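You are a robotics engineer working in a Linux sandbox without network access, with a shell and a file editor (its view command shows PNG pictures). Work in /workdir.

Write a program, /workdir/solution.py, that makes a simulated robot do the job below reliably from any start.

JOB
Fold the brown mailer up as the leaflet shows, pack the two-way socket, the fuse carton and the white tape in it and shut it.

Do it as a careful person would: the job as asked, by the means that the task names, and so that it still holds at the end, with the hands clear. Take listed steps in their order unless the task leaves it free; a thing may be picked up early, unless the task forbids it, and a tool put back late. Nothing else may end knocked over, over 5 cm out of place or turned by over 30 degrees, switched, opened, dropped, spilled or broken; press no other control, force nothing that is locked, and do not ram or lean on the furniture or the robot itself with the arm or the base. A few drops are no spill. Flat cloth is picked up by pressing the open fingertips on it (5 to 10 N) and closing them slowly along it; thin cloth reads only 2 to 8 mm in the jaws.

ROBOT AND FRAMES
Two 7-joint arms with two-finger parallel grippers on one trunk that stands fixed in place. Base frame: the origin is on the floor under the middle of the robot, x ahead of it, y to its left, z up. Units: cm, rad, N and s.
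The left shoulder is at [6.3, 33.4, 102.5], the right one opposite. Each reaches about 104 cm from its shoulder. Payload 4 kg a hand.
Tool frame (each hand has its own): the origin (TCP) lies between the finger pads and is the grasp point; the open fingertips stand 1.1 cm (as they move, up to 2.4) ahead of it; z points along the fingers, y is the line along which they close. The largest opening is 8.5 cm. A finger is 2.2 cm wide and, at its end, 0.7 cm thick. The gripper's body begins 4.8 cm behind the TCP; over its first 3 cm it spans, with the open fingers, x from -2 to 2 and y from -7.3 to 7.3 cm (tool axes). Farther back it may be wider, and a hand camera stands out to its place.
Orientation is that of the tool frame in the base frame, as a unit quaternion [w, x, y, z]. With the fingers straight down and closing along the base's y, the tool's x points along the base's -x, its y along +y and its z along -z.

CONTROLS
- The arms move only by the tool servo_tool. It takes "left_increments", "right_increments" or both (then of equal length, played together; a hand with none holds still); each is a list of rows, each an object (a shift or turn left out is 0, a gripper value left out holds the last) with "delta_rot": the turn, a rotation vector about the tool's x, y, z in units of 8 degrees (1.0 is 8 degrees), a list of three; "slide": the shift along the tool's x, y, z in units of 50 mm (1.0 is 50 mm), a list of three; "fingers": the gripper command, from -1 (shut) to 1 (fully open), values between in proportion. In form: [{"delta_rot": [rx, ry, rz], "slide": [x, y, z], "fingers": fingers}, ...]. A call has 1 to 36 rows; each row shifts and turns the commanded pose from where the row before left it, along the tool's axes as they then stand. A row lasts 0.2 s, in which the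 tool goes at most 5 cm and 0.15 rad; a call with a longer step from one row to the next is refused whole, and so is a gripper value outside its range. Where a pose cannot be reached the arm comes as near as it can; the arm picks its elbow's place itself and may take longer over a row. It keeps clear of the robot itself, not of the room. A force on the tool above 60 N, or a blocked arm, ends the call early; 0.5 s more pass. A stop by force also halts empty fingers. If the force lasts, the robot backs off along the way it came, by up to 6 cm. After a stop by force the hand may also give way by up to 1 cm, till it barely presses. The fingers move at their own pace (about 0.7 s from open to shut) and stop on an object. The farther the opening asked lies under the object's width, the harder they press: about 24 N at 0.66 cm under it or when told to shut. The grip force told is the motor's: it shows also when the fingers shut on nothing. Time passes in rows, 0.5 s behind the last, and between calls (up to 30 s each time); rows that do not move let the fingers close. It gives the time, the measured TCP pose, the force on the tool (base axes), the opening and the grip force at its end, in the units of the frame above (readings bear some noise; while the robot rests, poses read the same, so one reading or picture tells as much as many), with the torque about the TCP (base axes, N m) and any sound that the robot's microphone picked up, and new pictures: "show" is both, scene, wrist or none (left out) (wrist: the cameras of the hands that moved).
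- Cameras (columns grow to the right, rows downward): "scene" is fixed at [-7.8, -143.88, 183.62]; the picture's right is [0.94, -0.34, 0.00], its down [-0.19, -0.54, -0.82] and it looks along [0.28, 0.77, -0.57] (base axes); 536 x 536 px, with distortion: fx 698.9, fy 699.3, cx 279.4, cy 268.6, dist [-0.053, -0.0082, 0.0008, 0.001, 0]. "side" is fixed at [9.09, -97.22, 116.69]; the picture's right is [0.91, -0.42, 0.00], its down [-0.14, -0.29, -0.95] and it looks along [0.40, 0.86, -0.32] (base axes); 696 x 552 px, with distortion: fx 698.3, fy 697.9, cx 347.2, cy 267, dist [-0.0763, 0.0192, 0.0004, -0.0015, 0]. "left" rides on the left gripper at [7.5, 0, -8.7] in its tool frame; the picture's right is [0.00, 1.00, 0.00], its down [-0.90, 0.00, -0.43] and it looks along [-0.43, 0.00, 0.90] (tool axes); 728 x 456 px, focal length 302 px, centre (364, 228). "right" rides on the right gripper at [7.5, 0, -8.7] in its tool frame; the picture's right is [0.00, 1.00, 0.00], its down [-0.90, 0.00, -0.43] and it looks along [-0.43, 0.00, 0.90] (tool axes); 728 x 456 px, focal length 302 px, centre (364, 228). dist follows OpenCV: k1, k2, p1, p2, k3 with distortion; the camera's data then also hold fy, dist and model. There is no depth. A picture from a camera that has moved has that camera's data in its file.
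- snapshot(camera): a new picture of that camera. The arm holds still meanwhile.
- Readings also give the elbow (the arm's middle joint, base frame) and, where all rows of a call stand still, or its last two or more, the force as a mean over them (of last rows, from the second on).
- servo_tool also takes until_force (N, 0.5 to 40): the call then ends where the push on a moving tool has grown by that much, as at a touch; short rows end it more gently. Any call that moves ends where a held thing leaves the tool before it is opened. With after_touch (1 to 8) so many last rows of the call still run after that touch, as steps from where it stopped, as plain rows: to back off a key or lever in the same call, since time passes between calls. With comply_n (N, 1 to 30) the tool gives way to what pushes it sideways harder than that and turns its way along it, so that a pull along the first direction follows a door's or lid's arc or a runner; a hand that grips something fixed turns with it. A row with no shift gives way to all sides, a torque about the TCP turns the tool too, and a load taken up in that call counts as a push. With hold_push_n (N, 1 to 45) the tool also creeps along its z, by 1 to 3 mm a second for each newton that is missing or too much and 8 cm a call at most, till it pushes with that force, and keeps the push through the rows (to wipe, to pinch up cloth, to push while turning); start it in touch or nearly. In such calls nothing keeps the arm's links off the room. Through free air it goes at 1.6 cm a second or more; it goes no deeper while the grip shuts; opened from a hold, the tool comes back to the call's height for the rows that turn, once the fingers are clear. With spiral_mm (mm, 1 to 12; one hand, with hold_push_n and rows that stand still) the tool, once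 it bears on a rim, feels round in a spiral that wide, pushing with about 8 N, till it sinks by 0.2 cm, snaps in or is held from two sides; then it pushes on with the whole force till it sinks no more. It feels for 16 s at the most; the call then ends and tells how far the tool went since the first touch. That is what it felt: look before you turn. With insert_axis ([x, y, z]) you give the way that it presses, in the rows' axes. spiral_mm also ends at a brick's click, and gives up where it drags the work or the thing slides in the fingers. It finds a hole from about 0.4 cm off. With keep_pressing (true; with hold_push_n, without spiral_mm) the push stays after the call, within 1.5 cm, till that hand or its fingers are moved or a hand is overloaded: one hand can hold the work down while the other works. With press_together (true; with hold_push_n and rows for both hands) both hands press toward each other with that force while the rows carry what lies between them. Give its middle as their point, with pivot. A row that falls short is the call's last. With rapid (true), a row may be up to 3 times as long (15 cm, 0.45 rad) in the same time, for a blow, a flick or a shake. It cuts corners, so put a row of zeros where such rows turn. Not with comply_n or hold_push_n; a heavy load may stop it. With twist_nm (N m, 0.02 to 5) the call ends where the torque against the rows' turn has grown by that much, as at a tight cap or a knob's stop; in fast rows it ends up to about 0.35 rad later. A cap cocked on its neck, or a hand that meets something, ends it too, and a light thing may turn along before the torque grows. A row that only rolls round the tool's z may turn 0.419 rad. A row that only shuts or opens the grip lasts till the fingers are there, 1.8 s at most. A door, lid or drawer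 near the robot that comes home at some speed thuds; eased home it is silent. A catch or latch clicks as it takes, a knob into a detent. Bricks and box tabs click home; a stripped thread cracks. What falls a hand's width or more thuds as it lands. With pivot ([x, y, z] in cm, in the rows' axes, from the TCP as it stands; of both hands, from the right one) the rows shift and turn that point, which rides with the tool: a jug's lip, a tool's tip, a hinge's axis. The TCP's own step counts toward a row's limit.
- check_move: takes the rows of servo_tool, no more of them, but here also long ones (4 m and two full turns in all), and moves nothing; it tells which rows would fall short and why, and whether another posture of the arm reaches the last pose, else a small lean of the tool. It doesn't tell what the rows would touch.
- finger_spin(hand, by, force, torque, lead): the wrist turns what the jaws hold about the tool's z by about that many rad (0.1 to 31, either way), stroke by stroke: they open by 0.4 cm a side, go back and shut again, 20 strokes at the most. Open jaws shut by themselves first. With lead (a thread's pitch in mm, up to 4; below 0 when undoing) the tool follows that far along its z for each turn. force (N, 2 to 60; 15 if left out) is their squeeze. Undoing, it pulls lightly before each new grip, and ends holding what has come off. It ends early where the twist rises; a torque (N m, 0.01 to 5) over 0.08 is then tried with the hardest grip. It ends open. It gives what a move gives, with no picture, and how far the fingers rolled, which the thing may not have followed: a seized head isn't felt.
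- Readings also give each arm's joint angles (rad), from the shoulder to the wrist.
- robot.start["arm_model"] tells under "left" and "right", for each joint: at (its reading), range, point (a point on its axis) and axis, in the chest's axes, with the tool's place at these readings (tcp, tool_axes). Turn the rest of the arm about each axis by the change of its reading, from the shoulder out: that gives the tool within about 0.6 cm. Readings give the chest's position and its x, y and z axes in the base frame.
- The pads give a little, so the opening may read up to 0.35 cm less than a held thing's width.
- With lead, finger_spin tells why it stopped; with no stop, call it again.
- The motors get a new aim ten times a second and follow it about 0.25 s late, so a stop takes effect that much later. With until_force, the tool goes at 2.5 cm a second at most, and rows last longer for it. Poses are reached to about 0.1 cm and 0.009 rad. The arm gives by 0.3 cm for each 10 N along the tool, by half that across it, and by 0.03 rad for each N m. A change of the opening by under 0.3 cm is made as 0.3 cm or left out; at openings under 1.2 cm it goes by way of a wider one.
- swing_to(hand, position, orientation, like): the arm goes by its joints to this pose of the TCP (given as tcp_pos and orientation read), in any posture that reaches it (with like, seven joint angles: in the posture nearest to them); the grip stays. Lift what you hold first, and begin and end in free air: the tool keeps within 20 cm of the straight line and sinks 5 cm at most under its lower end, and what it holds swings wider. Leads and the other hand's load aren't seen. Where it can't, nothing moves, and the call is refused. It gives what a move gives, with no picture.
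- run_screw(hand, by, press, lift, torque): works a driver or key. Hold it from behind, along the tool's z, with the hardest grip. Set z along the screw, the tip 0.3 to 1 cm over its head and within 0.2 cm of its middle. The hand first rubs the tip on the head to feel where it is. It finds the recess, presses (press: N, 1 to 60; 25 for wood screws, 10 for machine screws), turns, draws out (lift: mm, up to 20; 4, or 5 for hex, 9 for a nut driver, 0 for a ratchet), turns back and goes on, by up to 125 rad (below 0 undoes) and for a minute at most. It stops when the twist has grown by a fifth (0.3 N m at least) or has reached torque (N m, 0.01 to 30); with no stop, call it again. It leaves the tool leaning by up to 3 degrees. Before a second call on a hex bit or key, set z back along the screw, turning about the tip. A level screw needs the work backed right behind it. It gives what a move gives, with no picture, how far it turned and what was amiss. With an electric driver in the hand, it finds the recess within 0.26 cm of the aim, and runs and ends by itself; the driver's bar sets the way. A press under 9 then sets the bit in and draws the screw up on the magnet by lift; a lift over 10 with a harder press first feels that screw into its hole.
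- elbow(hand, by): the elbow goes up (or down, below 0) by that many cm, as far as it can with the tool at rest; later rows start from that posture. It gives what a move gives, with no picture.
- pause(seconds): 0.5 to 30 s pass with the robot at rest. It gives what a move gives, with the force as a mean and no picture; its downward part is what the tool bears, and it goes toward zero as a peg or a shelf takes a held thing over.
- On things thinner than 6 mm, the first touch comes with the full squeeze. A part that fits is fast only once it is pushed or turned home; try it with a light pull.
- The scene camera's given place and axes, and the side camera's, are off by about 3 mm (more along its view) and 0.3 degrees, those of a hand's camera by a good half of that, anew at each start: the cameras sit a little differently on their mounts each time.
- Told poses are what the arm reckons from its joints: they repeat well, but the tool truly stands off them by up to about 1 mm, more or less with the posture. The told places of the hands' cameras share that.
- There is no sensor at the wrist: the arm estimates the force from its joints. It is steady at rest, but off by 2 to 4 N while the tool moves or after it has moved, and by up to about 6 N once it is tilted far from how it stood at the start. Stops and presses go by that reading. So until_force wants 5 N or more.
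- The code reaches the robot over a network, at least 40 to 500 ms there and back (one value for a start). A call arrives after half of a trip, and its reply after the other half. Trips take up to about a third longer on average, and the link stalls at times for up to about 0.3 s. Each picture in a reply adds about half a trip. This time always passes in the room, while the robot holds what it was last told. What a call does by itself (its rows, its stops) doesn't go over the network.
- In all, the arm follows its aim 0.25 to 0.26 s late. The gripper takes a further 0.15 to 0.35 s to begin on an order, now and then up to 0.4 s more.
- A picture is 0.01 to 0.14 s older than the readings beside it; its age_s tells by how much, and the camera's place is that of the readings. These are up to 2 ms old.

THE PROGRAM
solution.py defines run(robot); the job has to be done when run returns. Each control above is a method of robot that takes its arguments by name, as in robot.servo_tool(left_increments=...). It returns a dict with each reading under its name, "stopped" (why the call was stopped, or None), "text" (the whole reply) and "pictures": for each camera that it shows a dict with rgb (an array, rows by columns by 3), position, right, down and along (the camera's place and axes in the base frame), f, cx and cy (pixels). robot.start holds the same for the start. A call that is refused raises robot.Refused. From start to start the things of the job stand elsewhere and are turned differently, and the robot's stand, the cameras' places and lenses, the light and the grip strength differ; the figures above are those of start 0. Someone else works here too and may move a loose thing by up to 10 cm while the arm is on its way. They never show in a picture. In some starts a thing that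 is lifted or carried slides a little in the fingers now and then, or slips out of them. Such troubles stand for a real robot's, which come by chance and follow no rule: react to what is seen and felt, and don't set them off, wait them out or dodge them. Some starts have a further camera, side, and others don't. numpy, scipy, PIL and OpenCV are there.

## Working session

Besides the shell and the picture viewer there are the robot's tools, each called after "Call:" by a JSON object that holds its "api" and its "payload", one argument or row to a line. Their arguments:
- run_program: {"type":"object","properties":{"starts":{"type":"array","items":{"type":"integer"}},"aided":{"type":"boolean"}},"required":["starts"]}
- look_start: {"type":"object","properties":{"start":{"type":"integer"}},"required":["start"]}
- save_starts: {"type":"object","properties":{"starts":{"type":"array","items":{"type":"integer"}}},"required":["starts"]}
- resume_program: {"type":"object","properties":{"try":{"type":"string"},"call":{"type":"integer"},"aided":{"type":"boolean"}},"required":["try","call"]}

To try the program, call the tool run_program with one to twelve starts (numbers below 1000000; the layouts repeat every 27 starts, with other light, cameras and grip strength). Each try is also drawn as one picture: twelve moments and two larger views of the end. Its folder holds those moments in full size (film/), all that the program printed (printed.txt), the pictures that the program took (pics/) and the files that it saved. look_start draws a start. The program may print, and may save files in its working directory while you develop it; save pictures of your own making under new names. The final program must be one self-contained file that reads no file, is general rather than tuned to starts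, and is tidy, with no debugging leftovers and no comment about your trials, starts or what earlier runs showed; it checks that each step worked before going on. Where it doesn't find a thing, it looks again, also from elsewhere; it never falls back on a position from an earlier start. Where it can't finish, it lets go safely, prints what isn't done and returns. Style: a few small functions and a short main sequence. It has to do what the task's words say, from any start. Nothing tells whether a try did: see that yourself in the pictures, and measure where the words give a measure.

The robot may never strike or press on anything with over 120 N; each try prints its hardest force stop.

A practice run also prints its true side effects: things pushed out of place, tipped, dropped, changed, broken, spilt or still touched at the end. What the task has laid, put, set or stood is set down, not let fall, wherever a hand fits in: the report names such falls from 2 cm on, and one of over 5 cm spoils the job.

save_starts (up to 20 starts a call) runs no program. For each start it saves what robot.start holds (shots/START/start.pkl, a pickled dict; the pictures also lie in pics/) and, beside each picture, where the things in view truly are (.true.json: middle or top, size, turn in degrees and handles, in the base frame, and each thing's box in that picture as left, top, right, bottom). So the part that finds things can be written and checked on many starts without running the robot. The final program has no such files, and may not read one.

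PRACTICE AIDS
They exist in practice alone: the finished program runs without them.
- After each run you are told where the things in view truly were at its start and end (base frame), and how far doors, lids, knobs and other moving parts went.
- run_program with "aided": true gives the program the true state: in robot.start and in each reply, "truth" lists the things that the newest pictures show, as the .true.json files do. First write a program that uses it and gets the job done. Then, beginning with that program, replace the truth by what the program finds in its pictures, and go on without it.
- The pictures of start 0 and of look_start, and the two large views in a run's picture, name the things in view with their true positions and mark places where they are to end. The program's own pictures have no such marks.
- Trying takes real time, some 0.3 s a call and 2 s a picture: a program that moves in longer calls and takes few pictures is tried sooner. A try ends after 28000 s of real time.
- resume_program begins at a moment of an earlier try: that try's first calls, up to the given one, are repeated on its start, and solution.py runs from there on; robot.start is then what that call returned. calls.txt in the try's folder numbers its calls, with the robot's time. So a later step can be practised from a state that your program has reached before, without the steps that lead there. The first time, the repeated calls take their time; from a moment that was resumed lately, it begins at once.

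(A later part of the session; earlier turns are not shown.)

Call:
{"api": "run_program", "payload": {
  "starts": [131,132,133,134,135,136,137,138,139,140,141,142]
}}

```text
start 131: the program ran to its end; ended at 1609 s after 522 calls; force stops 0; side effects: none; picture: runs/075_start131/film.png
truly, at the start (base frame, cm): brown mailer middle [45.9, 3.8, 72.2], turned -131.0 degrees; two-way socket middle [48.7, -26.1, 73.0], turned -8.0 degrees; brown mailer inside top [46.2, 3.5, 72.3], turned -131.0 degrees; fuse carton middle [59.1, -26.4, 72.9], turned 39.0 degrees; white tape middle [58.3, 29.2, 72.9], turned 149.0 degrees; brown mailer left outer wall middle [54.5, 13.5, 72.2], turned to 0.0 degrees (shut 90.0, open 0.0); brown mailer left wall top middle [56.8, 16.2, 72.2], turned to -0.0 degrees (shut 90.0, open 0.0); brown mailer left front ear middle [47.3, 18.5, 72.2], turned to -0.0 degrees (shut 90.0, open 0.0); brown mailer left inner wall middle [59.0, 18.7, 72.2], turned to -0.0 degrees (shut 90.0, open 0.0); brown mailer left back ear middle [60.3, 7.1, 72.2], turned to -0.0 degrees (shut 90.0, open 0.0); brown mailer front wall middle [39.3, 9.6, 72.2], turned to -0.0 degrees (shut 90.0, open 0.0); brown mailer right lid wing middle [51.8, -16.0, 72.2], turned to -0.0 degrees (shut 90.0, open 0.0); brown mailer back wall middle [52.5, -2.0, 72.2], turned to 0.0 degrees (shut 90.0, open 0.0); mailer leaflet middle [80.7, 13.5, 85.3], turned -70.0 degrees; brown mailer right back ear middle [44.5, -11.0, 72.2], turned to -0.0 degrees (shut 90.0, open 0.0); brown mailer left lid wing middle [66.3, 0.5, 72.2], turned to -0.0 degrees (shut 90.0, open 0.0)
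truly, at the end (base frame, cm): brown mailer middle [53.1, -0.8, 72.1], turned -90.0 degrees; two-way socket middle [53.9, -6.7, 73.3], turned -180.0 degrees; brown mailer inside top [53.5, -0.8, 72.3], turned -90.0 degrees; fuse carton middle [53.8, 4.8, 73.2], turned -178.0 degrees; white tape middle [53.6, -0.9, 73.2], turned -27.0 degrees; red plug shell middle [54.8, 62.9, 74.2], turned -90.0 degrees; yellow plug shell middle [62.1, 62.9, 74.2], turned -70.0 degrees; green plug shell middle [54.8, 70.2, 74.2], turned -50.0 degrees
truly, parts that move: brown mailer left outer wall turns from 90 (shut) to 0 (open) degrees: 0 at the start, 0 to 90.5 on the way, 89.6 at the end; brown mailer left wall top turns from 90 (shut) to 0 (open) degrees: -0 at the start, -0.5 to 90.7 on the way, 87.8 at the end; brown mailer left front ear turns from 90 (shut) to 0 (open) degrees: -0 at the start, -40.2 to 147 on the way, 89.5 at the end; brown mailer left inner wall turns from 90 (shut) to 0 (open) degrees: -0 at the start, -0 to 139.5 on the way, 91.6 at the end; brown mailer left back ear turns from 90 (shut) to 0 (open) degrees: -0 at the start, -43.2 to 146.6 on the way, 89.5 at the end; brown mailer front wall turns from 90 (shut) to 0 (open) degrees: -0 at the start, -0 to 149.9 on the way, 89.2 at the end; brown mailer right lid wing turns from 90 (shut) to 0 (open) degrees: -0 at the start, -0 to 156.4 on the way, 93.3 at the end; brown mailer back wall turns from 90 (shut) to 0 (open) degrees: 0 at the start, 0 to 151.8 on the way, 91.1 at the end
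The mailer is folded, packed and shut.

start 132: the program ran to its end; ended at 1423 s after 511 calls; force stops 0; side effects: none; picture: runs/075_start132/film.png
truly, at the start (base frame, cm): brown mailer middle [52.9, -4.6, 72.2], turned -47.0 degrees; two-way socket middle [69.7, -31.8, 73.0], turned 53.0 degrees; brown mailer inside top [53.2, -4.3, 72.3], turned -47.0 degrees; fuse carton middle [49.4, -30.5, 72.9], turned 111.0 degrees; white tape middle [56.7, 24.8, 72.9], turned -97.0 degrees; brown mailer left back ear middle [51.0, 10.1, 72.2], turned to -0.0 degrees (shut 90.0, open 0.0); brown mailer left lid wing middle [58.1, 15.5, 72.2], turned to -0.0 degrees (shut 90.0, open 0.0); brown mailer back wall middle [59.3, 1.5, 72.2], turned to 0.0 degrees (shut 90.0, open 0.0); brown mailer left outer wall middle [44.0, 4.9, 72.2], turned to 0.0 degrees (shut 90.0, open 0.0); brown mailer left wall top middle [41.6, 7.4, 72.2], turned to -0.0 degrees (shut 90.0, open 0.0); brown mailer lid middle [65.6, 7.4, 72.2], turned to -0.0 degrees (shut 90.0, open 0.0); brown mailer left inner wall middle [39.3, 9.9, 72.2], turned to -0.0 degrees (shut 90.0, open 0.0); brown mailer tuck flap middle [71.6, 13.1, 72.1], turned to 0.0 degrees (shut 90.0, open 0.0); brown mailer left front ear middle [38.4, -1.8, 72.2], turned to -0.0 degrees (shut 90.0, open 0.0); brown mailer right front ear middle [54.9, -19.2, 72.2], turned to -0.0 degrees (shut 90.0, open 0.0); brown mailer front wall middle [46.6, -10.6, 72.2], turned to -0.0 degrees (shut 90.0, open 0.0)
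truly, at the end (base frame, cm): brown mailer middle [52.9, -0.1, 72.1], turned -90.0 degrees; two-way socket middle [53.4, -6.1, 73.3], turned 0.0 degrees; brown mailer inside top [53.3, -0.1, 72.3], turned -90.0 degrees; fuse carton middle [53.1, 5.4, 73.2], turned 1.0 degrees; white tape middle [53.2, -0.1, 73.2], turned 87.0 degrees; red plug shell middle [64.9, 57.9, 74.2], turned -90.0 degrees
truly, parts that move: brown mailer left back ear turns from 90 (shut) to 0 (open) degrees: -0 at the start, -43.8 to 147.3 on the way, 89.5 at the end; brown mailer left lid wing turns from 90 (shut) to 0 (open) degrees: -0 at the start, -20.8 to 159.5 on the way, 93.1 at the end; brown mailer back wall turns from 90 (shut) to 0 (open) degrees: 0 at the start, 0 to 152 on the way, 91.1 at the end; brown mailer left outer wall turns from 90 (shut) to 0 (open) degrees: 0 at the start, 0 to 90.5 on the way, 89.6 at the end; brown mailer left wall top turns from 90 (shut) to 0 (open) degrees: -0 at the start, -0 to 93.8 on the way, 90.7 at the end; brown mailer lid turns from 90 (shut) to 0 (open) degrees: -0 at the start, -27.4 to 89.4 on the way, 89.3 at the end; brown mailer left inner wall turns from 90 (shut) to 0 (open) degrees: -0 at the start, -0 to 135.6 on the way, 88.7 at the end; brown mailer tuck flap turns from 90 (shut) to 0 (open) degrees: 0 at the start, -0.2 to 121.6 on the way, 90.3 at the end
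The mailer is folded, packed and shut.

start 133: the program ran to its end; ended at 1484 s after 538 calls; force stops 0; side effects: none; picture: runs/075_start133/film.png
truly, at the start (base frame, cm): brown mailer middle [37.2, 3.7, 72.1], turned -62.0 degrees; two-way socket middle [65.1, -32.5, 73.0], turned 41.0 degrees; brown mailer inside top [37.6, 3.9, 72.3], turned -62.0 degrees; fuse carton middle [62.4, -18.4, 72.9], turned 82.0 degrees; white tape middle [58.3, 31.0, 72.9], turned 99.0 degrees; brown mailer left lid wing middle [47.5, 21.7, 72.1], turned to 0.0 degrees (shut 90.0, open 0.0); brown mailer right inner wall middle [46.6, -13.8, 72.1], turned to 0.0 degrees (shut 90.0, open 0.0); brown mailer lid middle [52.6, 11.9, 72.1], turned to -0.0 degrees (shut 90.0, open 0.0); brown mailer right wall top middle [45.0, -10.8, 72.1], turned to 0.0 degrees (shut 90.0, open 0.0); brown mailer tuck flap middle [59.9, 15.8, 72.1], turned to -0.0 degrees (shut 90.0, open 0.0); brown mailer left back ear middle [39.2, 18.4, 72.1], turned to 0.0 degrees (shut 90.0, open 0.0); brown mailer back wall middle [45.0, 7.9, 72.1], turned to -0.0 degrees (shut 90.0, open 0.0); brown mailer right outer wall middle [43.3, -7.7, 72.1], turned to -0.0 degrees (shut 90.0, open 0.0); brown mailer right back ear middle [50.5, -2.8, 72.1], turned to 0.0 degrees (shut 90.0, open 0.0); brown mailer right front ear middle [35.2, -10.9, 72.1], turned to -0.0 degrees (shut 90.0, open 0.0); brown mailer right lid wing middle [57.8, 2.2, 72.1], turned to 0.0 degrees (shut 90.0, open 0.0)
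truly, at the end (base frame, cm): brown mailer middle [52.9, -0.2, 72.1], turned -90.0 degrees; two-way socket middle [53.5, -6.3, 73.3], turned 0.0 degrees; brown mailer inside top [53.3, -0.2, 72.3], turned -90.0 degrees; fuse carton middle [53.4, 5.4, 73.2], turned 1.0 degrees; white tape middle [53.5, -0.3, 73.2], turned -84.0 degrees; red plug shell middle [59.8, 57.9, 74.2], turned -90.0 degrees; green plug shell middle [59.8, 65.2, 74.2], turned -50.0 degrees; yellow plug shell middle [67.1, 57.9, 74.2], turned -70.0 degrees
truly, parts that move: brown mailer left lid wing turns from 90 (shut) to 0 (open) degrees: 0 at the start, -20.6 to 156.3 on the way, 93.2 at the end; brown mailer right inner wall turns from 90 (shut) to 0 (open) degrees: 0 at the start, 0 to 135.8 on the way, 87.4 at the end; brown mailer lid turns from 90 (shut) to 0 (open) degrees: -0 at the start, -29.2 to 90.2 on the way, 90.1 at the end; brown mailer right wall top turns from 90 (shut) to 0 (open) degrees: 0 at the start, -0.7 to 94 on the way, 92 at the end; brown mailer tuck flap turns from 90 (shut) to 0 (open) degrees: -0 at the start, -0.5 to 121.7 on the way, 89.5 at the end; brown mailer left back ear turns from 90 (shut) to 0 (open) degrees: 0 at the start, -47.1 to 145.3 on the way, 89.5 at the end; brown mailer back wall turns from 90 (shut) to 0 (open) degrees: -0 at the start, -0 to 152.9 on the way, 91 at the end; brown mailer right outer wall turns from 90 (shut) to 0 (open) degrees: -0 at the start, -0 to 90.6 on the way, 89.6 at the end
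The mailer is folded, packed and shut.

start 134: the program ran to its end; ended at 1718 s after 556 calls; force stops 0; side effects: none; picture: runs/075_start134/film.png
truly, at the start (base frame, cm): brown mailer middle [38.5, -7.9, 72.1], turned -83.0 degrees; two-way socket middle [51.6, -28.4, 73.0], turned -84.0 degrees; brown mailer inside top [38.9, -7.8, 72.3], turned -83.0 degrees; fuse carton middle [59.6, -33.5, 72.9], turned 129.0 degrees; white tape middle [63.9, 10.7, 72.9], turned -151.0 degrees; brown mailer right inner wall middle [40.8, -27.7, 72.1], turned to 0.0 degrees (shut 90.0, open 0.0); brown mailer left lid wing middle [54.6, 5.1, 72.1], turned to 0.0 degrees (shut 90.0, open 0.0); brown mailer right wall top middle [40.4, -24.3, 72.1], turned to 0.0 degrees (shut 90.0, open 0.0); brown mailer left back ear middle [45.8, 5.0, 72.1], turned to 0.0 degrees (shut 90.0, open 0.0); brown mailer right back ear middle [48.5, -18.8, 72.1], turned to 0.0 degrees (shut 90.0, open 0.0); brown mailer right outer wall middle [40.0, -20.8, 72.1], turned to -0.0 degrees (shut 90.0, open 0.0); brown mailer right lid wing middle [57.2, -16.8, 72.1], turned to 0.0 degrees (shut 90.0, open 0.0); brown mailer lid middle [55.9, -5.9, 72.1], turned to -0.0 degrees (shut 90.0, open 0.0); brown mailer back wall middle [47.3, -6.9, 72.1], turned to -0.0 degrees (shut 90.0, open 0.0); brown mailer tuck flap middle [64.1, -4.9, 72.1], turned to -0.0 degrees (shut 90.0, open 0.0); brown mailer left outer wall middle [37.0, 5.0, 72.1], turned to -0.0 degrees (shut 90.0, open 0.0)
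truly, at the end (base frame, cm): brown mailer middle [53.0, -0.3, 72.1], turned -90.0 degrees; two-way socket middle [53.4, -6.2, 73.3], turned 180.0 degrees; brown mailer inside top [53.4, -0.3, 72.3], turned -90.0 degrees; fuse carton middle [53.4, 5.4, 73.2], turned -178.0 degrees; white tape middle [53.3, -0.3, 73.2], turned 34.0 degrees; red plug shell middle [59.9, 47.9, 74.2], turned -90.0 degrees; yellow plug shell middle [67.1, 47.9, 74.2], turned -70.0 degrees; blue plug shell middle [67.1, 55.2, 74.2], turned -30.0 degrees
truly, parts that move: brown mailer right inner wall turns from 90 (shut) to 0 (open) degrees: 0 at the start, 0 to 139.5 on the way, 87.5 at the end; brown mailer left lid wing turns from 90 (shut) to 0 (open) degrees: 0 at the start, -20.4 to 154.4 on the way, 91.2 at the end; brown mailer right wall top turns from 90 (shut) to 0 (open) degrees: 0 at the start, -0.6 to 94 on the way, 91.9 at the end; brown mailer left back ear turns from 90 (shut) to 0 (open) degrees: 0 at the start, -49.6 to 142.8 on the way, 89.5 at the end; brown mailer right back ear turns from 90 (shut) to 0 (open) degrees: 0 at the start, -49.6 to 144 on the way, 89.5 at the end; brown mailer right outer wall turns from 90 (shut) to 0 (open) degrees: -0 at the start, -0 to 90.5 on the way, 89.6 at the end; brown mailer right lid wing turns from 90 (shut) to 0 (open) degrees: 0 at the start, 0 to 157.4 on the way, 93.2 at the end; brown mailer lid turns from 90 (shut) to 0 (open) degrees: -0 at the start, -30.7 to 89.9 on the way, 89.8 at the end
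The mailer is folded, packed and shut.

start 135: the program ran to its end; ended at 1367 s after 499 calls; force stops 0; side effects: none; picture: runs/075_start135/film.png
truly, at the start (base frame, cm): brown mailer middle [31.0, -16.2, 72.1], turned -93.0 degrees; two-way socket middle [53.8, -25.4, 73.3], turned -116.0 degrees; brown mailer inside top [31.4, -16.2, 72.3], turned -93.0 degrees; fuse carton middle [64.7, -31.6, 72.9], turned 77.0 degrees; white tape middle [44.8, 14.1, 72.9], turned -154.0 degrees; brown mailer left back ear middle [40.4, -4.7, 72.2], turned to 0.0 degrees (shut 90.0, open 0.0); brown mailer left lid wing middle [49.1, -6.2, 72.1], turned to 0.0 degrees (shut 90.0, open 0.0); brown mailer left inner wall middle [32.2, 3.7, 72.2], turned to -0.0 degrees (shut 90.0, open 0.0); brown mailer right lid wing middle [47.9, -28.2, 72.1], turned to 0.0 degrees (shut 90.0, open 0.0); brown mailer left wall top middle [32.0, 0.3, 72.2], turned to -0.0 degrees (shut 90.0, open 0.0); brown mailer right back ear middle [39.0, -28.6, 72.1], turned to 0.0 degrees (shut 90.0, open 0.0); brown mailer right inner wall middle [29.9, -36.1, 72.2], turned to -0.0 degrees (shut 90.0, open 0.0); brown mailer left outer wall middle [31.8, -3.2, 72.2], turned to -0.0 degrees (shut 90.0, open 0.0); brown mailer right wall top middle [30.1, -32.6, 72.2], turned to -0.0 degrees (shut 90.0, open 0.0); brown mailer right outer wall middle [30.3, -29.2, 72.2], turned to 0.0 degrees (shut 90.0, open 0.0); brown mailer back wall middle [39.8, -16.7, 72.1], turned to -0.0 degrees (shut 90.0, open 0.0)
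truly, at the end (base frame, cm): brown mailer middle [53.0, -0.6, 72.1], turned -90.0 degrees; two-way socket middle [53.6, -6.4, 73.3], turned -1.0 degrees; brown mailer inside top [53.4, -0.6, 72.3], turned -90.0 degrees; fuse carton middle [53.7, 5.1, 73.2], turned 1.0 degrees; white tape middle [53.7, -0.6, 73.2], turned 32.0 degrees; red plug shell middle [54.8, 52.9, 74.2], turned -90.0 degrees; green plug shell middle [54.8, 60.2, 74.2], turned -50.0 degrees; yellow plug shell middle [62.1, 52.9, 74.2], turned -70.0 degrees; blue plug shell middle [62.1, 60.2, 74.2], turned -30.0 degrees
truly, parts that move: brown mailer left back ear turns from 90 (shut) to 0 (open) degrees: 0 at the start, -46.7 to 145.6 on the way, 89.5 at the end; brown mailer left lid wing turns from 90 (shut) to 0 (open) degrees: 0 at the start, -20.6 to 155.8 on the way, 92.8 at the end; brown mailer left inner wall turns from 90 (shut) to 0 (open) degrees: -0 at the start, -0 to 139.1 on the way, 88.9 at the end; brown mailer right lid wing turns from 90 (shut) to 0 (open) degrees: 0 at the start, 0 to 158.1 on the way, 92.6 at the end; brown mailer left wall top turns from 90 (shut) to 0 (open) degrees: -0 at the start, -0 to 93.6 on the way, 90.4 at the end; brown mailer right back ear turns from 90 (shut) to 0 (open) degrees: 0 at the start, -46.7 to 145.9 on the way, 89.5 at the end; brown mailer right inner wall turns from 90 (shut) to 0 (open) degrees: -0 at the start, -0 to 139.7 on the way, 87.1 at the end; brown mailer left outer wall turns from 90 (shut) to 0 (open) degrees: -0 at the start, -0 to 90.5 on the way, 89.6 at the end
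The mailer is folded, packed and shut.

start 136: the program ran to its end; ended at 1475 s after 520 calls; force stops 0; side effects: none; picture: runs/075_start136/film.png
truly, at the start (base frame, cm): brown mailer middle [47.3, 12.1, 72.2], turned -94.0 degrees; two-way socket middle [40.6, -16.3, 73.0], turned 0.0 degrees; brown mailer inside top [47.7, 12.0, 72.3], turned -94.0 degrees; fuse carton middle [57.7, -16.8, 72.9], turned 133.0 degrees; white tape middle [58.2, 37.5, 72.9], turned 35.0 degrees; brown mailer left inner wall middle [48.5, 31.9, 72.2], turned to -0.0 degrees (shut 90.0, open 0.0); brown mailer left wall top middle [48.3, 28.5, 72.2], turned to -0.0 degrees (shut 90.0, open 0.0); brown mailer right inner wall middle [46.1, -7.8, 72.2], turned to -0.0 degrees (shut 90.0, open 0.0); brown mailer left outer wall middle [48.1, 25.0, 72.2], turned to 0.0 degrees (shut 90.0, open 0.0); brown mailer right wall top middle [46.3, -4.4, 72.2], turned to -0.0 degrees (shut 90.0, open 0.0); brown mailer left back ear middle [56.7, 23.5, 72.2], turned to -0.0 degrees (shut 90.0, open 0.0); brown mailer right back ear middle [55.2, -0.5, 72.2], turned to -0.0 degrees (shut 90.0, open 0.0); brown mailer right outer wall middle [46.5, -0.9, 72.2], turned to 0.0 degrees (shut 90.0, open 0.0); brown mailer left front ear middle [39.4, 24.6, 72.2], turned to -0.0 degrees (shut 90.0, open 0.0); brown mailer right lid wing middle [64.1, 0.0, 72.2], turned to -0.0 degrees (shut 90.0, open 0.0); brown mailer left lid wing middle [65.4, 22.0, 72.2], turned to -0.0 degrees (shut 90.0, open 0.0)
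truly, at the end (base frame, cm): brown mailer middle [53.1, -0.4, 72.1], turned -90.0 degrees; two-way socket middle [53.4, -6.2, 73.3], turned 178.0 degrees; brown mailer inside top [53.5, -0.4, 72.3], turned -90.0 degrees; fuse carton middle [53.6, 5.5, 73.2], turned 1.0 degrees; white tape middle [53.6, -0.3, 73.2], turned -148.0 degrees
truly, parts that move: brown mailer left inner wall turns from 90 (shut) to 0 (open) degrees: -0 at the start, -0.1 to 137 on the way, 92.2 at the end; brown mailer left wall top turns from 90 (shut) to 0 (open) degrees: -0 at the start, -0.1 to 90.5 on the way, 87.1 at the end; brown mailer right inner wall turns from 90 (shut) to 0 (open) degrees: -0 at the start, -0 to 139.6 on the way, 87.9 at the end; brown mailer left outer wall turns from 90 (shut) to 0 (open) degrees: 0 at the start, 0 to 90.5 on the way, 89.6 at the end; brown mailer right wall top turns from 90 (shut) to 0 (open) degrees: -0 at the start, -0.6 to 93.9 on the way, 91.5 at the end; brown mailer left back ear turns from 90 (shut) to 0 (open) degrees: -0 at the start, -43.9 to 146.2 on the way, 89.5 at the end; brown mailer right back ear turns from 90 (shut) to 0 (open) degrees: -0 at the start, -43.9 to 143.5 on the way, 89.5 at the end; brown mailer right outer wall turns from 90 (shut) to 0 (open) degrees: 0 at the start, 0 to 90.5 on the way, 89.6 at the end
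The mailer is folded, packed and shut.

start 137: the program ran to its end; ended at 625 s after 209 calls; force stops 0; side effects: none; picture: runs/075_start137/film.png
truly, at the start (base frame, cm): brown mailer middle [42.0, -11.4, 72.1], turned -106.0 degrees; two-way socket middle [38.9, -41.6, 73.0], turned 117.0 degrees; brown mailer inside top [42.4, -11.6, 72.3], turned -106.0 degrees; fuse carton middle [53.1, -37.4, 72.9], turned -174.0 degrees; white tape middle [59.7, 2.7, 72.9], turned -115.0 degrees; brown mailer left front ear middle [37.0, 2.5, 72.1], turned to -0.0 degrees (shut 90.0, open 0.0); brown mailer front wall middle [33.6, -9.0, 72.1], turned to 0.0 degrees (shut 90.0, open 0.0); brown mailer left outer wall middle [45.6, 1.0, 72.1], turned to -0.0 degrees (shut 90.0, open 0.0); brown mailer left wall top middle [46.6, 4.4, 72.1], turned to 0.0 degrees (shut 90.0, open 0.0); brown mailer left inner wall middle [47.5, 7.7, 72.1], turned to 0.0 degrees (shut 90.0, open 0.0); brown mailer left back ear middle [53.7, -2.3, 72.1], turned to 0.0 degrees (shut 90.0, open 0.0); brown mailer back wall middle [50.5, -13.9, 72.1], turned to -0.0 degrees (shut 90.0, open 0.0); brown mailer right front ear middle [30.4, -20.6, 72.1], turned to -0.0 degrees (shut 90.0, open 0.0); brown mailer right lid wing middle [55.8, -26.9, 72.1], turned to 0.0 degrees (shut 90.0, open 0.0); brown mailer right outer wall middle [38.4, -23.9, 72.1], turned to -0.0 degrees (shut 90.0, open 0.0); brown mailer right back ear middle [47.0, -25.4, 72.1], turned to 0.0 degrees (shut 90.0, open 0.0)
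truly, at the end (base frame, cm): brown mailer middle [43.3, -0.2, 72.2], turned -90.0 degrees; two-way socket middle [38.9, -41.6, 73.0], turned 117.0 degrees; brown mailer inside top [43.7, -0.2, 72.3], turned -90.0 degrees; fuse carton middle [53.1, -37.4, 72.9], turned -174.0 degrees; white tape middle [52.0, 29.6, 72.9], turned -115.0 degrees; brown mailer right inner wall middle [43.3, -20.1, 72.2], turned to 0.5 degrees (shut 90.0, open 0.0); brown mailer right front ear middle [36.7, -12.0, 75.1], turned to -20.2 degrees (shut 90.0, open 0.0); brown mailer left inner wall middle [43.4, 19.7, 72.2], turned to -0.0 degrees (shut 90.0, open 0.0); brown mailer left front ear middle [36.8, 11.7, 75.1], turned to -20.2 degrees (shut 90.0, open 0.0); brown mailer right wall top middle [43.3, -16.7, 72.2], turned to -0.5 degrees (shut 90.0, open 0.0); brown mailer left wall top middle [43.4, 16.3, 72.2], turned to -0.0 degrees (shut 90.0, open 0.0); brown mailer right outer wall middle [43.3, -13.2, 72.2], turned to 0.0 degrees (shut 90.0, open 0.0); brown mailer left outer wall middle [43.4, 12.8, 72.2], turned to 0.0 degrees (shut 90.0, open 0.0); brown mailer right back ear middle [52.0, -12.2, 72.2], turned to 0.2 degrees (shut 90.0, open 0.0); brown mailer left back ear middle [52.0, 11.8, 72.2], turned to 0.0 degrees (shut 90.0, open 0.0); brown mailer front wall middle [37.6, -0.2, 75.3], turned to 88.9 degrees (shut 90.0, open 0.0)
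truly, parts that move: brown mailer left front ear turns from 90 (shut) to 0 (open) degrees: -0 at the start, -40.4 to 0.1 on the way, -20.2 at the end; brown mailer front wall turns from 90 (shut) to 0 (open) degrees: 0 at the start, 0 to 149.9 on the way, 88.9 at the end; brown mailer left outer wall turns from 90 (shut) to 0 (open) degrees: -0 at the start, -0 to 0.4 on the way, 0 at the end; brown mailer left wall top turns from 90 (shut) to 0 (open) degrees: 0 at the start, 0 to 0 on the way, -0 at the end; brown mailer left inner wall turns from 90 (shut) to 0 (open) degrees: 0 at the start, 0 to 0 on the way, -0 at the end; brown mailer left back ear turns from 90 (shut) to 0 (open) degrees: 0 at the start, 0 to 0.1 on the way, 0 at the end; brown mailer back wall turns from 90 (shut) to 0 (open) degrees: -0 at the start, -0 to 0.1 on the way, 0 at the end; brown mailer right front ear turns from 90 (shut) to 0 (open) degrees: -0 at the start, -40.4 to -0 on the way, -20.2 at the end
Stopped: the card does not stay as it should. Not done: fold the back wall, fold the right ears, fold the left ears, square the walls up, fold the right wall, fold the left wall, place the box, pack the two-way socket, pack the fuse carton, pack the white tape, fold the tuck flap, fold the right wing, fold the left wing, shut the lid, draw the hands back.

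start 138: the program ran to its end; ended at 1379 s after 521 calls; force stops 0; side effects: none; picture: runs/075_start138/film.png
truly, at the start (base frame, cm): brown mailer middle [35.0, 2.4, 72.1], turned -129.0 degrees; two-way socket middle [58.2, -20.3, 73.0], turned 62.0 degrees; brown mailer inside top [35.3, 2.2, 72.3], turned -129.0 degrees; fuse carton middle [49.1, -17.7, 73.2], turned 134.0 degrees; white tape middle [54.9, 27.8, 72.9], turned -141.0 degrees; brown mailer left inner wall middle [47.5, 17.9, 72.2], turned to -0.0 degrees (shut 90.0, open 0.0); brown mailer right lid wing middle [41.6, -17.1, 72.1], turned to 0.0 degrees (shut 90.0, open 0.0); brown mailer left wall top middle [45.4, 15.3, 72.2], turned to -0.0 degrees (shut 90.0, open 0.0); brown mailer left outer wall middle [43.2, 12.5, 72.2], turned to -0.0 degrees (shut 90.0, open 0.0); brown mailer tuck flap middle [55.0, -13.8, 72.1], turned to 0.0 degrees (shut 90.0, open 0.0); brown mailer left back ear middle [49.3, 6.3, 72.2], turned to 0.0 degrees (shut 90.0, open 0.0); brown mailer left front ear middle [35.8, 17.2, 72.2], turned to -0.0 degrees (shut 90.0, open 0.0); brown mailer lid middle [48.5, -8.5, 72.1], turned to -0.0 degrees (shut 90.0, open 0.0); brown mailer left lid wing middle [55.5, 0.0, 72.1], turned to 0.0 degrees (shut 90.0, open 0.0); brown mailer right back ear middle [34.2, -12.3, 72.1], turned to 0.0 degrees (shut 90.0, open 0.0); brown mailer back wall middle [41.8, -3.1, 72.1], turned to -0.0 degrees (shut 90.0, open 0.0)
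truly, at the end (base frame, cm): brown mailer middle [53.0, -0.1, 72.1], turned -90.0 degrees; two-way socket middle [53.6, -6.2, 73.3], turned 0.0 degrees; brown mailer inside top [53.4, -0.1, 72.3], turned -90.0 degrees; fuse carton middle [53.5, 5.7, 73.2], turned 1.0 degrees; white tape middle [53.5, -0.3, 73.2], turned 36.0 degrees; red plug shell middle [54.9, 67.9, 74.2], turned -90.0 degrees
truly, parts that move: brown mailer left inner wall turns from 90 (shut) to 0 (open) degrees: -0 at the start, -0 to 138.8 on the way, 88.1 at the end; brown mailer right lid wing turns from 90 (shut) to 0 (open) degrees: 0 at the start, 0 to 156.1 on the way, 92 at the end; brown mailer left wall top turns from 90 (shut) to 0 (open) degrees: -0 at the start, -0 to 94.2 on the way, 91.2 at the end; brown mailer left outer wall turns from 90 (shut) to 0 (open) degrees: -0 at the start, -0 to 90.5 on the way, 89.6 at the end; brown mailer tuck flap turns from 90 (shut) to 0 (open) degrees: 0 at the start, 0 to 119.6 on the way, 89.8 at the end; brown mailer left back ear turns from 90 (shut) to 0 (open) degrees: 0 at the start, -46.9 to 144.8 on the way, 89.5 at the end; brown mailer left front ear turns from 90 (shut) to 0 (open) degrees: -0 at the start, -46 to 149.1 on the way, 89.5 at the end; brown mailer lid turns from 90 (shut) to 0 (open) degrees: -0 at the start, -28.8 to 89.8 on the way, 89.8 at the end
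The mailer is folded, packed and shut.

start 139: the program ran to its end; ended at 1405 s after 486 calls; force stops 0; side effects: none; picture: runs/075_start139/film.png
truly, at the start (base frame, cm): brown mailer middle [53.9, -11.9, 72.1], turned -102.0 degrees; two-way socket middle [47.8, -39.9, 73.0], turned 170.0 degrees; brown mailer inside top [54.3, -12.0, 72.3], turned -102.0 degrees; fuse carton middle [62.6, -35.1, 72.9], turned -49.0 degrees; white tape middle [63.3, 23.0, 72.9], turned 0.0 degrees; brown mailer left front ear middle [48.0, 1.7, 72.1], turned to -0.0 degrees (shut 90.0, open 0.0); brown mailer left outer wall middle [56.7, 0.8, 72.1], turned to -0.0 degrees (shut 90.0, open 0.0); brown mailer left wall top middle [57.4, 4.2, 72.1], turned to 0.0 degrees (shut 90.0, open 0.0); brown mailer left inner wall middle [58.2, 7.6, 72.1], turned to 0.0 degrees (shut 90.0, open 0.0); brown mailer front wall middle [45.3, -10.0, 72.1], turned to 0.0 degrees (shut 90.0, open 0.0); brown mailer left back ear middle [64.9, -2.0, 72.1], turned to 0.0 degrees (shut 90.0, open 0.0); brown mailer right inner wall middle [49.7, -31.3, 72.1], turned to 0.0 degrees (shut 90.0, open 0.0); brown mailer right wall top middle [50.4, -28.0, 72.1], turned to 0.0 degrees (shut 90.0, open 0.0); brown mailer back wall middle [62.5, -13.8, 72.1], turned to -0.0 degrees (shut 90.0, open 0.0); brown mailer right front ear middle [42.9, -21.8, 72.1], turned to -0.0 degrees (shut 90.0, open 0.0); brown mailer right back ear middle [59.8, -25.5, 72.1], turned to 0.0 degrees (shut 90.0, open 0.0)
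truly, at the end (base frame, cm): brown mailer middle [52.9, 0.0, 72.1], turned -90.0 degrees; two-way socket middle [53.1, -5.8, 73.3], turned -2.0 degrees; brown mailer inside top [53.3, 0.0, 72.3], turned -90.0 degrees; fuse carton middle [53.4, 5.7, 73.2], turned -179.0 degrees; white tape middle [53.5, 0.1, 73.2], turned -178.0 degrees
truly, parts that move: brown mailer left front ear turns from 90 (shut) to 0 (open) degrees: -0 at the start, -47.4 to 147.9 on the way, 89.5 at the end; brown mailer left outer wall turns from 90 (shut) to 0 (open) degrees: -0 at the start, -0 to 90.5 on the way, 89.6 at the end; brown mailer left wall top turns from 90 (shut) to 0 (open) degrees: 0 at the start, 0 to 92.1 on the way, 89 at the end; brown mailer left inner wall turns from 90 (shut) to 0 (open) degrees: 0 at the start, 0 to 132 on the way, 90.3 at the end; brown mailer front wall turns from 90 (shut) to 0 (open) degrees: 0 at the start, 0 to 151.7 on the way, 89.3 at the end; brown mailer left back ear turns from 90 (shut) to 0 (open) degrees: 0 at the start, -42 to 145.7 on the way, 89.5 at the end; brown mailer right inner wall turns from 90 (shut) to 0 (open) degrees: 0 at the start, 0 to 136 on the way, 87.3 at the end; brown mailer right wall top turns from 90 (shut) to 0 (open) degrees: 0 at the start, -0.7 to 94 on the way, 92 at the end
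The mailer is folded, packed and shut.

start 140: the program ran to its end; ended at 1444 s after 501 calls; force stops 0; side effects: none; picture: runs/075_start140/film.png
truly, at the start (base frame, cm): brown mailer middle [55.4, 5.7, 72.2], turned -87.0 degrees; two-way socket middle [54.5, -24.9, 73.0], turned -81.0 degrees; brown mailer inside top [55.8, 5.7, 72.3], turned -87.0 degrees; fuse carton middle [73.1, -14.2, 72.9], turned 124.0 degrees; white tape middle [65.0, 42.0, 72.9], turned 17.0 degrees; brown mailer left wall top middle [54.5, 22.2, 72.2], turned to -0.0 degrees (shut 90.0, open 0.0); brown mailer left outer wall middle [54.7, 18.7, 72.2], turned to 0.0 degrees (shut 90.0, open 0.0); brown mailer left front ear middle [46.1, 17.2, 72.2], turned to -0.0 degrees (shut 90.0, open 0.0); brown mailer left inner wall middle [54.3, 25.6, 72.2], turned to -0.0 degrees (shut 90.0, open 0.0); brown mailer left back ear middle [63.4, 18.1, 72.2], turned to -0.0 degrees (shut 90.0, open 0.0); brown mailer right front ear middle [47.3, -6.7, 72.2], turned to -0.0 degrees (shut 90.0, open 0.0); brown mailer front wall middle [46.6, 5.3, 72.2], turned to -0.0 degrees (shut 90.0, open 0.0); brown mailer right wall top middle [56.2, -10.7, 72.2], turned to -0.0 degrees (shut 90.0, open 0.0); brown mailer right inner wall middle [56.4, -14.2, 72.2], turned to -0.0 degrees (shut 90.0, open 0.0); brown mailer right outer wall middle [56.0, -7.3, 72.2], turned to 0.0 degrees (shut 90.0, open 0.0); brown mailer back wall middle [64.2, 6.2, 72.2], turned to 0.0 degrees (shut 90.0, open 0.0)
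truly, at the end (base frame, cm): brown mailer middle [53.0, -0.6, 72.1], turned -90.0 degrees; two-way socket middle [53.7, -6.5, 73.3], turned 180.0 degrees; brown mailer inside top [53.4, -0.6, 72.3], turned -90.0 degrees; fuse carton middle [53.7, 5.3, 73.2], turned 1.0 degrees; white tape middle [53.8, -0.5, 73.2], turned -175.0 degrees
truly, parts that move: brown mailer left wall top turns from 90 (shut) to 0 (open) degrees: -0 at the start, -0 to 92.3 on the way, 89.2 at the end; brown mailer left outer wall turns from 90 (shut) to 0 (open) degrees: 0 at the start, 0 to 90.6 on the way, 89.6 at the end; brown mailer left front ear turns from 90 (shut) to 0 (open) degrees: -0 at the start, -44.6 to 147.5 on the way, 89.5 at the end; brown mailer left inner wall turns from 90 (shut) to 0 (open) degrees: -0 at the start, -0 to 139.4 on the way, 90.2 at the end; brown mailer left back ear turns from 90 (shut) to 0 (open) degrees: -0 at the start, -42.4 to 146.5 on the way, 89.5 at the end; brown mailer right front ear turns from 90 (shut) to 0 (open) degrees: -0 at the start, -44.6 to 146.3 on the way, 89.5 at the end; brown mailer front wall turns from 90 (shut) to 0 (open) degrees: -0 at the start, -0 to 151 on the way, 89.3 at the end; brown mailer right wall top turns from 90 (shut) to 0 (open) degrees: -0 at the start, -0.6 to 92.2 on the way, 90.3 at the end
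The mailer is folded, packed and shut.

start 141: the program ran to its end; ended at 1379 s after 478 calls; force stops 0; side effects: none; picture: runs/075_start141/film.png
truly, at the start (base frame, cm): brown mailer middle [38.7, -1.6, 72.2], turned -69.0 degrees; two-way socket middle [34.8, -26.1, 73.0], turned -86.0 degrees; brown mailer inside top [39.0, -1.5, 72.3], turned -69.0 degrees; fuse carton middle [62.4, -22.6, 72.9], turned -154.0 degrees; white tape middle [51.2, 37.6, 72.9], turned 49.0 degrees; brown mailer left lid wing middle [51.1, 14.9, 72.2], turned to -0.0 degrees (shut 90.0, open 0.0); brown mailer left back ear middle [42.5, 12.6, 72.2], turned to -0.0 degrees (shut 90.0, open 0.0); brown mailer right inner wall middle [45.7, -20.3, 72.2], turned to -0.0 degrees (shut 90.0, open 0.0); brown mailer right wall top middle [44.5, -17.1, 72.2], turned to -0.0 degrees (shut 90.0, open 0.0); brown mailer lid middle [55.0, 4.6, 72.2], turned to -0.0 degrees (shut 90.0, open 0.0); brown mailer tuck flap middle [62.7, 7.5, 72.1], turned to 0.0 degrees (shut 90.0, open 0.0); brown mailer left wall top middle [32.8, 13.8, 72.2], turned to -0.0 degrees (shut 90.0, open 0.0); brown mailer back wall middle [46.9, 1.5, 72.2], turned to 0.0 degrees (shut 90.0, open 0.0); brown mailer left outer wall middle [34.0, 10.5, 72.2], turned to 0.0 degrees (shut 90.0, open 0.0); brown mailer right outer wall middle [43.3, -13.8, 72.2], turned to 0.0 degrees (shut 90.0, open 0.0); brown mailer left inner wall middle [31.6, 17.0, 72.2], turned to -0.0 degrees (shut 90.0, open 0.0)
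truly, at the end (base frame, cm): brown mailer middle [53.1, -1.0, 72.1], turned -90.0 degrees; two-way socket middle [53.5, -6.9, 73.3], turned 180.0 degrees; brown mailer inside top [53.5, -1.0, 72.3], turned -90.0 degrees; fuse carton middle [53.4, 4.6, 73.2], turned 0.0 degrees; white tape middle [53.2, -0.9, 73.2], turned -138.0 degrees; red plug shell middle [54.8, 57.9, 74.2], turned -90.0 degrees
truly, parts that move: brown mailer left lid wing turns from 90 (shut) to 0 (open) degrees: -0 at the start, -20.8 to 158 on the way, 90.8 at the end; brown mailer left back ear turns from 90 (shut) to 0 (open) degrees: -0 at the start, -52.4 to 146.3 on the way, 89.5 at the end; brown mailer right inner wall turns from 90 (shut) to 0 (open) degrees: -0 at the start, -0 to 136.8 on the way, 87.7 at the end; brown mailer right wall top turns from 90 (shut) to 0 (open) degrees: -0 at the start, -0.6 to 93.9 on the way, 91.6 at the end; brown mailer lid turns from 90 (shut) to 0 (open) degrees: -0 at the start, -32.6 to 90.1 on the way, 90.1 at the end; brown mailer tuck flap turns from 90 (shut) to 0 (open) degrees: 0 at the start, 0 to 118.3 on the way, 89.5 at the end; brown mailer left wall top turns from 90 (shut) to 0 (open) degrees: -0 at the start, -0 to 93.9 on the way, 90.3 at the end; brown mailer back wall turns from 90 (shut) to 0 (open) degrees: 0 at the start, 0 to 154.4 on the way, 91.1 at the end
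The mailer is folded, packed and shut.

start 142: the program ran to its end; ended at 1365 s after 500 calls; force stops 0; side effects: none; picture: runs/075_start142/film.png
truly, at the start (base frame, cm): brown mailer middle [59.1, -5.0, 72.2], turned 116.0 degrees; two-way socket middle [70.2, -34.7, 73.0], turned -110.0 degrees; brown mailer inside top [58.7, -5.2, 72.3], turned 116.0 degrees; fuse carton middle [54.3, -35.9, 72.9], turned 37.0 degrees; white tape middle [70.0, 17.0, 72.9], turned 97.0 degrees; brown mailer right wall top middle [51.9, 9.8, 72.2], turned to -0.0 degrees (shut 90.0, open 0.0); brown mailer right outer wall middle [53.4, 6.7, 72.2], turned to 0.0 degrees (shut 90.0, open 0.0); brown mailer right inner wall middle [50.4, 12.9, 72.2], turned to -0.0 degrees (shut 90.0, open 0.0); brown mailer right front ear middle [61.6, 9.6, 72.2], turned to -0.0 degrees (shut 90.0, open 0.0); brown mailer right back ear middle [46.0, 2.0, 72.2], turned to -0.0 degrees (shut 90.0, open 0.0); brown mailer front wall middle [67.0, -1.2, 72.2], turned to -0.0 degrees (shut 90.0, open 0.0); brown mailer back wall middle [51.1, -8.9, 72.2], turned to 0.0 degrees (shut 90.0, open 0.0); brown mailer right lid wing middle [38.5, -2.7, 72.2], turned to -0.0 degrees (shut 90.0, open 0.0); brown mailer left lid wing middle [48.1, -22.6, 72.2], turned to -0.0 degrees (shut 90.0, open 0.0); brown mailer lid middle [43.4, -12.6, 72.2], turned to -0.0 degrees (shut 90.0, open 0.0); brown mailer tuck flap middle [35.9, -16.2, 72.1], turned to 0.0 degrees (shut 90.0, open 0.0)
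truly, at the end (base frame, cm): brown mailer middle [53.0, -0.9, 72.1], turned -90.0 degrees; two-way socket middle [53.5, -6.8, 73.3], turned -179.0 degrees; brown mailer inside top [53.4, -0.9, 72.3], turned -90.0 degrees; fuse carton middle [53.5, 4.7, 73.2], turned -179.0 degrees; white tape middle [53.0, -0.9, 73.2], turned -87.0 degrees; red plug shell middle [64.9, 47.9, 74.2], turned -90.0 degrees; green plug shell middle [64.8, 55.2, 74.2], turned -50.0 degrees
truly, parts that move: brown mailer right wall top turns from 90 (shut) to 0 (open) degrees: -0 at the start, -0.6 to 92.7 on the way, 90.8 at the end; brown mailer right outer wall turns from 90 (shut) to 0 (open) degrees: 0 at the start, 0 to 90.5 on the way, 89.6 at the end; brown mailer right inner wall turns from 90 (shut) to 0 (open) degrees: -0 at the start, -0 to 138.9 on the way, 88.6 at the end; brown mailer right front ear turns from 90 (shut) to 0 (open) degrees: -0 at the start, -41.6 to 146.6 on the way, 89.5 at the end; brown mailer right back ear turns from 90 (shut) to 0 (open) degrees: -0 at the start, -48 to 143 on the way, 89.5 at the end; brown mailer front wall turns from 90 (shut) to 0 (open) degrees: -0 at the start, -0 to 150.2 on the way, 89.3 at the end; brown mailer back wall turns from 90 (shut) to 0 (open) degrees: 0 at the start, 0 to 153.1 on the way, 91 at the end; brown mailer right lid wing turns from 90 (shut) to 0 (open) degrees: -0 at the start, -0 to 159.4 on the way, 89 at the end
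The mailer is folded, packed and shut.
```

```bash
cd /workdir; cat runs/075_start137/printed.txt; ls runs/075_start137 runs/075_start137/pics runs/075_start137/film; sed -n 95,215p runs/075_start137/calls.txt | cut -c1-220
```

```text
Stopped: the card does not stay as it should. Not done: fold the back wall, fold the right ears, fold the left ears, square the walls up, fold the right wall, fold the left wall, place the box, pack the two-way socket, pack the fuse carton, pack the white tape, fold the tuck flap, fold the right wing, fold the left wing, shut the lid, draw the hands back.
runs/075_start137:
calls.txt
film
film.png
pics
printed.txt
solution.py

runs/075_start137/film:
00_0s.png
01_36s.png
02_62s.png
03_95s.png
04_126s.png
05_160s.png
06_205s.png
07_263s.png
08_326s.png
09_411s.png
10_515s.png
11_625s.png

runs/075_start137/pics:
000_left.json
000_left.png
000_right.json
000_right.png
000_scene.json
000_scene.png
000_side.json
000_side.png
007_right.json
007_right.png
008_left.json
008_left.png
010_right.json
010_right.png
011_left.json
011_left.png
019_left.json
019_left.png
035_right.json
035_right.png
036_left.json
036_left.png
038_right.json
038_right.png
039_left.json
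039_left.png
046_right.json
046_right.png
047_left.json
047_left.png
060_right.json
060_right.png
061_left.json
061_left.png
063_right.json
063_right.png
064_left.json
064_left.png
099_right.json
099_right.png
101_left.json
101_left.png
151_right.json
151_right.png
152_left.json
152_left.png
199_right.json
199_right.png
200_left.json
200_left.png
246_right.json
246_right.png
247_left.json
247_left.png
95 239.2 s servo_tool
96 240.8 s servo_tool
97 241.7 s servo_tool
98 244.0 s servo_tool
99 248.6 s servo_tool
100 253.9 s servo_tool
101 262.6 s pause
102 266.5 s servo_tool
103 268.6 s servo_tool
104 270.3 s servo_tool
105 278.3 s servo_tool
106 279.8 s servo_tool
107 281.3 s servo_tool
108 282.2 s servo_tool
109 285.8 s servo_tool
110 293.3 s servo_tool
111 298.4 s servo_tool
112 309.2 s pause
113 313.1 s servo_tool
114 314.6 s servo_tool
115 316.4 s servo_tool
116 321.9 s servo_tool
117 326.0 s servo_tool
118 332.0 s servo_tool
119 332.2 s snapshot
120 332.6 s snapshot
121 334.0 s swing_to
122 335.6 s swing_to
123 337.0 s servo_tool
124 345.7 s servo_tool
125 348.0 s servo_tool
126 352.7 s servo_tool
127 355.9 s servo_tool
128 358.6 s servo_tool
129 360.1 s servo_tool
130 361.0 s servo_tool
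131 363.6 s servo_tool
132 365.9 s servo_tool
133 369.6 s servo_tool
134 373.3 s pause
135 375.3 s servo_tool
136 377.1 s servo_tool
137 379.5 s servo_tool
138 381.0 s servo_tool
139 381.9 s servo_tool
140 384.4 s servo_tool
141 388.9 s servo_tool
142 394.3 s servo_tool
143 403.0 s pause
144 406.7 s servo_tool
145 408.8 s servo_tool
146 410.5 s servo_tool
147 418.5 s servo_tool
148 419.8 s servo_tool
149 421.3 s servo_tool
150 422.2 s servo_tool
151 425.8 s servo_tool
152 433.3 s servo_tool
153 439.2 s servo_tool
154 449.9 s pause
155 453.9 s servo_tool
156 456.1 s servo_tool
157 457.9 s servo_tool
158 463.2 s servo_tool
159 468.1 s servo_tool
160 473.2 s servo_tool
161 473.4 s snapshot
162 473.8 s snapshot
163 475.2 s swing_to
164 476.8 s swing_to
165 478.1 s servo_tool
166 487.1 s servo_tool
167 489.4 s servo_tool
168 494.1 s servo_tool
169 497.3 s servo_tool
170 500.1 s servo_tool
171 501.6 s servo_tool
172 502.5 s servo_tool
173 505.0 s servo_tool
174 507.3 s servo_tool
175 511.1 s servo_tool
176 514.8 s pause
177 516.7 s servo_tool
178 518.4 s servo_tool
179 520.9 s servo_tool
180 522.4 s servo_tool
181 523.4 s servo_tool
182 525.8 s servo_tool
183 530.3 s servo_tool
184 535.6 s servo_tool
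185 544.3 s pause
186 548.2 s servo_tool
187 549.5 s servo_tool
188 551.3 s servo_tool
189 559.2 s servo_tool
190 560.5 s servo_tool
191 562.0 s servo_tool
192 563.0 s servo_tool
193 566.5 s servo_tool
194 574.0 s servo_tool
195 579.2 s servo_tool
196 589.9 s pause
197 593.8 s servo_tool
198 595.5 s servo_tool
199 597.2 s servo_tool
200 602.6 s servo_tool
201 606.7 s servo_tool
202 611.9 s servo_tool
203 612.1 s snapshot
204 612.5 s snapshot
205 613.8 s swing_to
206 615.4 s swing_to
207 616.9 s servo_tool
208 622.4 s servo_tool
209 625.0 s servo_tool
```

View /workdir/runs/075_start137/film.png

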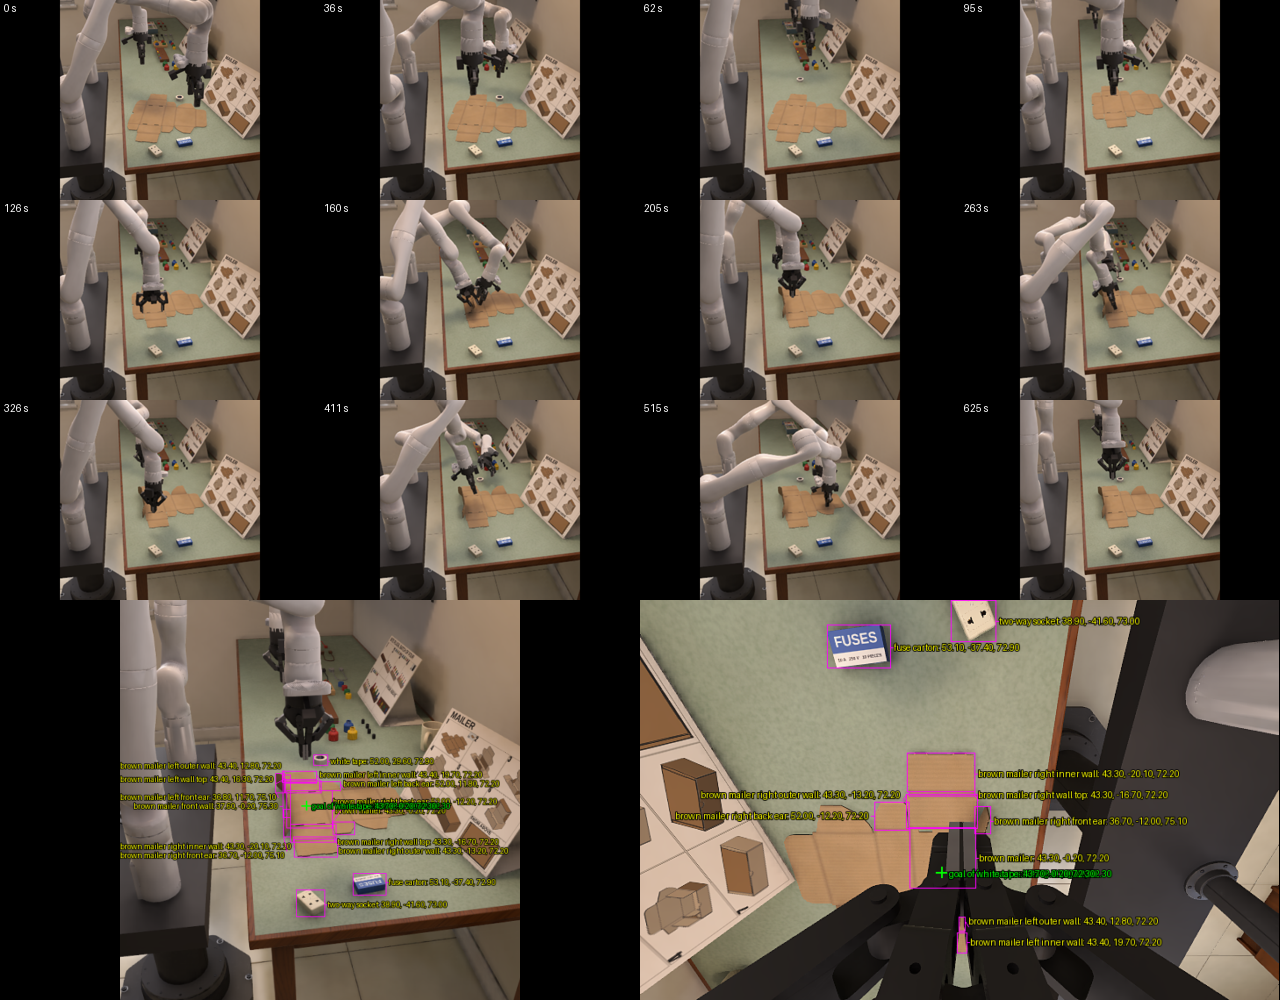

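```bash
cd /workdir; sed -n 60,96p runs/075_start137/calls.txt | tr '\n' ';'; echo; cat dev/all; cat dev/lg; ls dev; python3 - <<'E'
from PIL import Image
n=['099_right','101_left','151_right','152_left']
ims=[Image.open(f'runs/075_start137/pics/{k}.png') for k in n]
W=Image.new('RGB',(728*2,456*2))
for i,m in enumerate(ims): W.paste(m,((i%2)*728,(i//2)*456))
W.save('/tmp/m.png')
E
```

```text
60 130.1 s servo_tool;61 131.0 s servo_tool;62 133.6 s servo_tool;63 136.2 s servo_tool;64 141.3 s servo_tool;65 145.0 s pause;66 147.1 s servo_tool;67 149.4 s servo_tool;68 156.4 s servo_tool;69 160.5 s servo_tool;70 171.2 s pause;71 174.3 s servo_tool;72 177.0 s servo_tool;73 179.3 s servo_tool;74 183.2 s servo_tool;75 187.0 s servo_tool;76 192.9 s servo_tool;77 193.1 s snapshot;78 193.4 s snapshot;79 195.1 s swing_to;80 196.6 s swing_to;81 197.9 s servo_tool;82 204.7 s servo_tool;83 207.0 s servo_tool;84 211.8 s servo_tool;85 214.9 s servo_tool;86 218.4 s servo_tool;87 219.9 s servo_tool;88 220.8 s servo_tool;89 223.3 s servo_tool;90 225.7 s servo_tool;91 229.4 s servo_tool;92 233.1 s pause;93 235.1 s servo_tool;94 236.9 s servo_tool;95 239.2 s servo_tool;96 240.8 s servo_tool;
#!/bin/bash
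/workdir/dev/mk p1_motion.py p2_model.py p3_see.py p3b_job.py p5_lay.py p4_fold.py p6_pack.py p6b_lid.py dbg.py d5.py p7_main.py $1
#!/bin/bash
# lg RUN : condensed log
for d in /workdir/runs/$1*; do echo "== $(basename $d)"; grep -vE "^prise|^pressed|heard: click, click$|read_scene|find_spot|put_in True" $d/log.txt | sed -E 's/ M\(.*//; s/two-way //; s/fuse //; s/white //; s/the commanded pose.*//' | awk -v all="$2" '/LOOK ok/ && all=="" {next} {print}' | cut -c1-170; done
all
d5.py
data.py
dbg.py
dry
ears.py
elb.py
ends.py
ev.py
evset.py
fake.py
final
hist.py
items.py
lg
lib0.py
lid.py
lk.py
looks.py
m.png
m2.png
maps.py
mk
mkset.py
offline.py
p0_head.py
p1_motion.py
p2_model.py
p3_see.py
p3b_job.py
p4_fold.py
p4_v1.py
p5_lay.py
p6_pack.py
p6b_lid.py
p7_main.py
prs.py
q.py
regtop.py
sc100.py
sheet.py
show.py
sl
slip.py
srch.py
summ.py
t1.py
t10.py
t11.py
t12.py
t13.py
t14.py
t2.py
t3.py
t4.py
t5.py
t6.py
t7.py
t8.py
t9.py
tc.py
unused.py
vis.py
```

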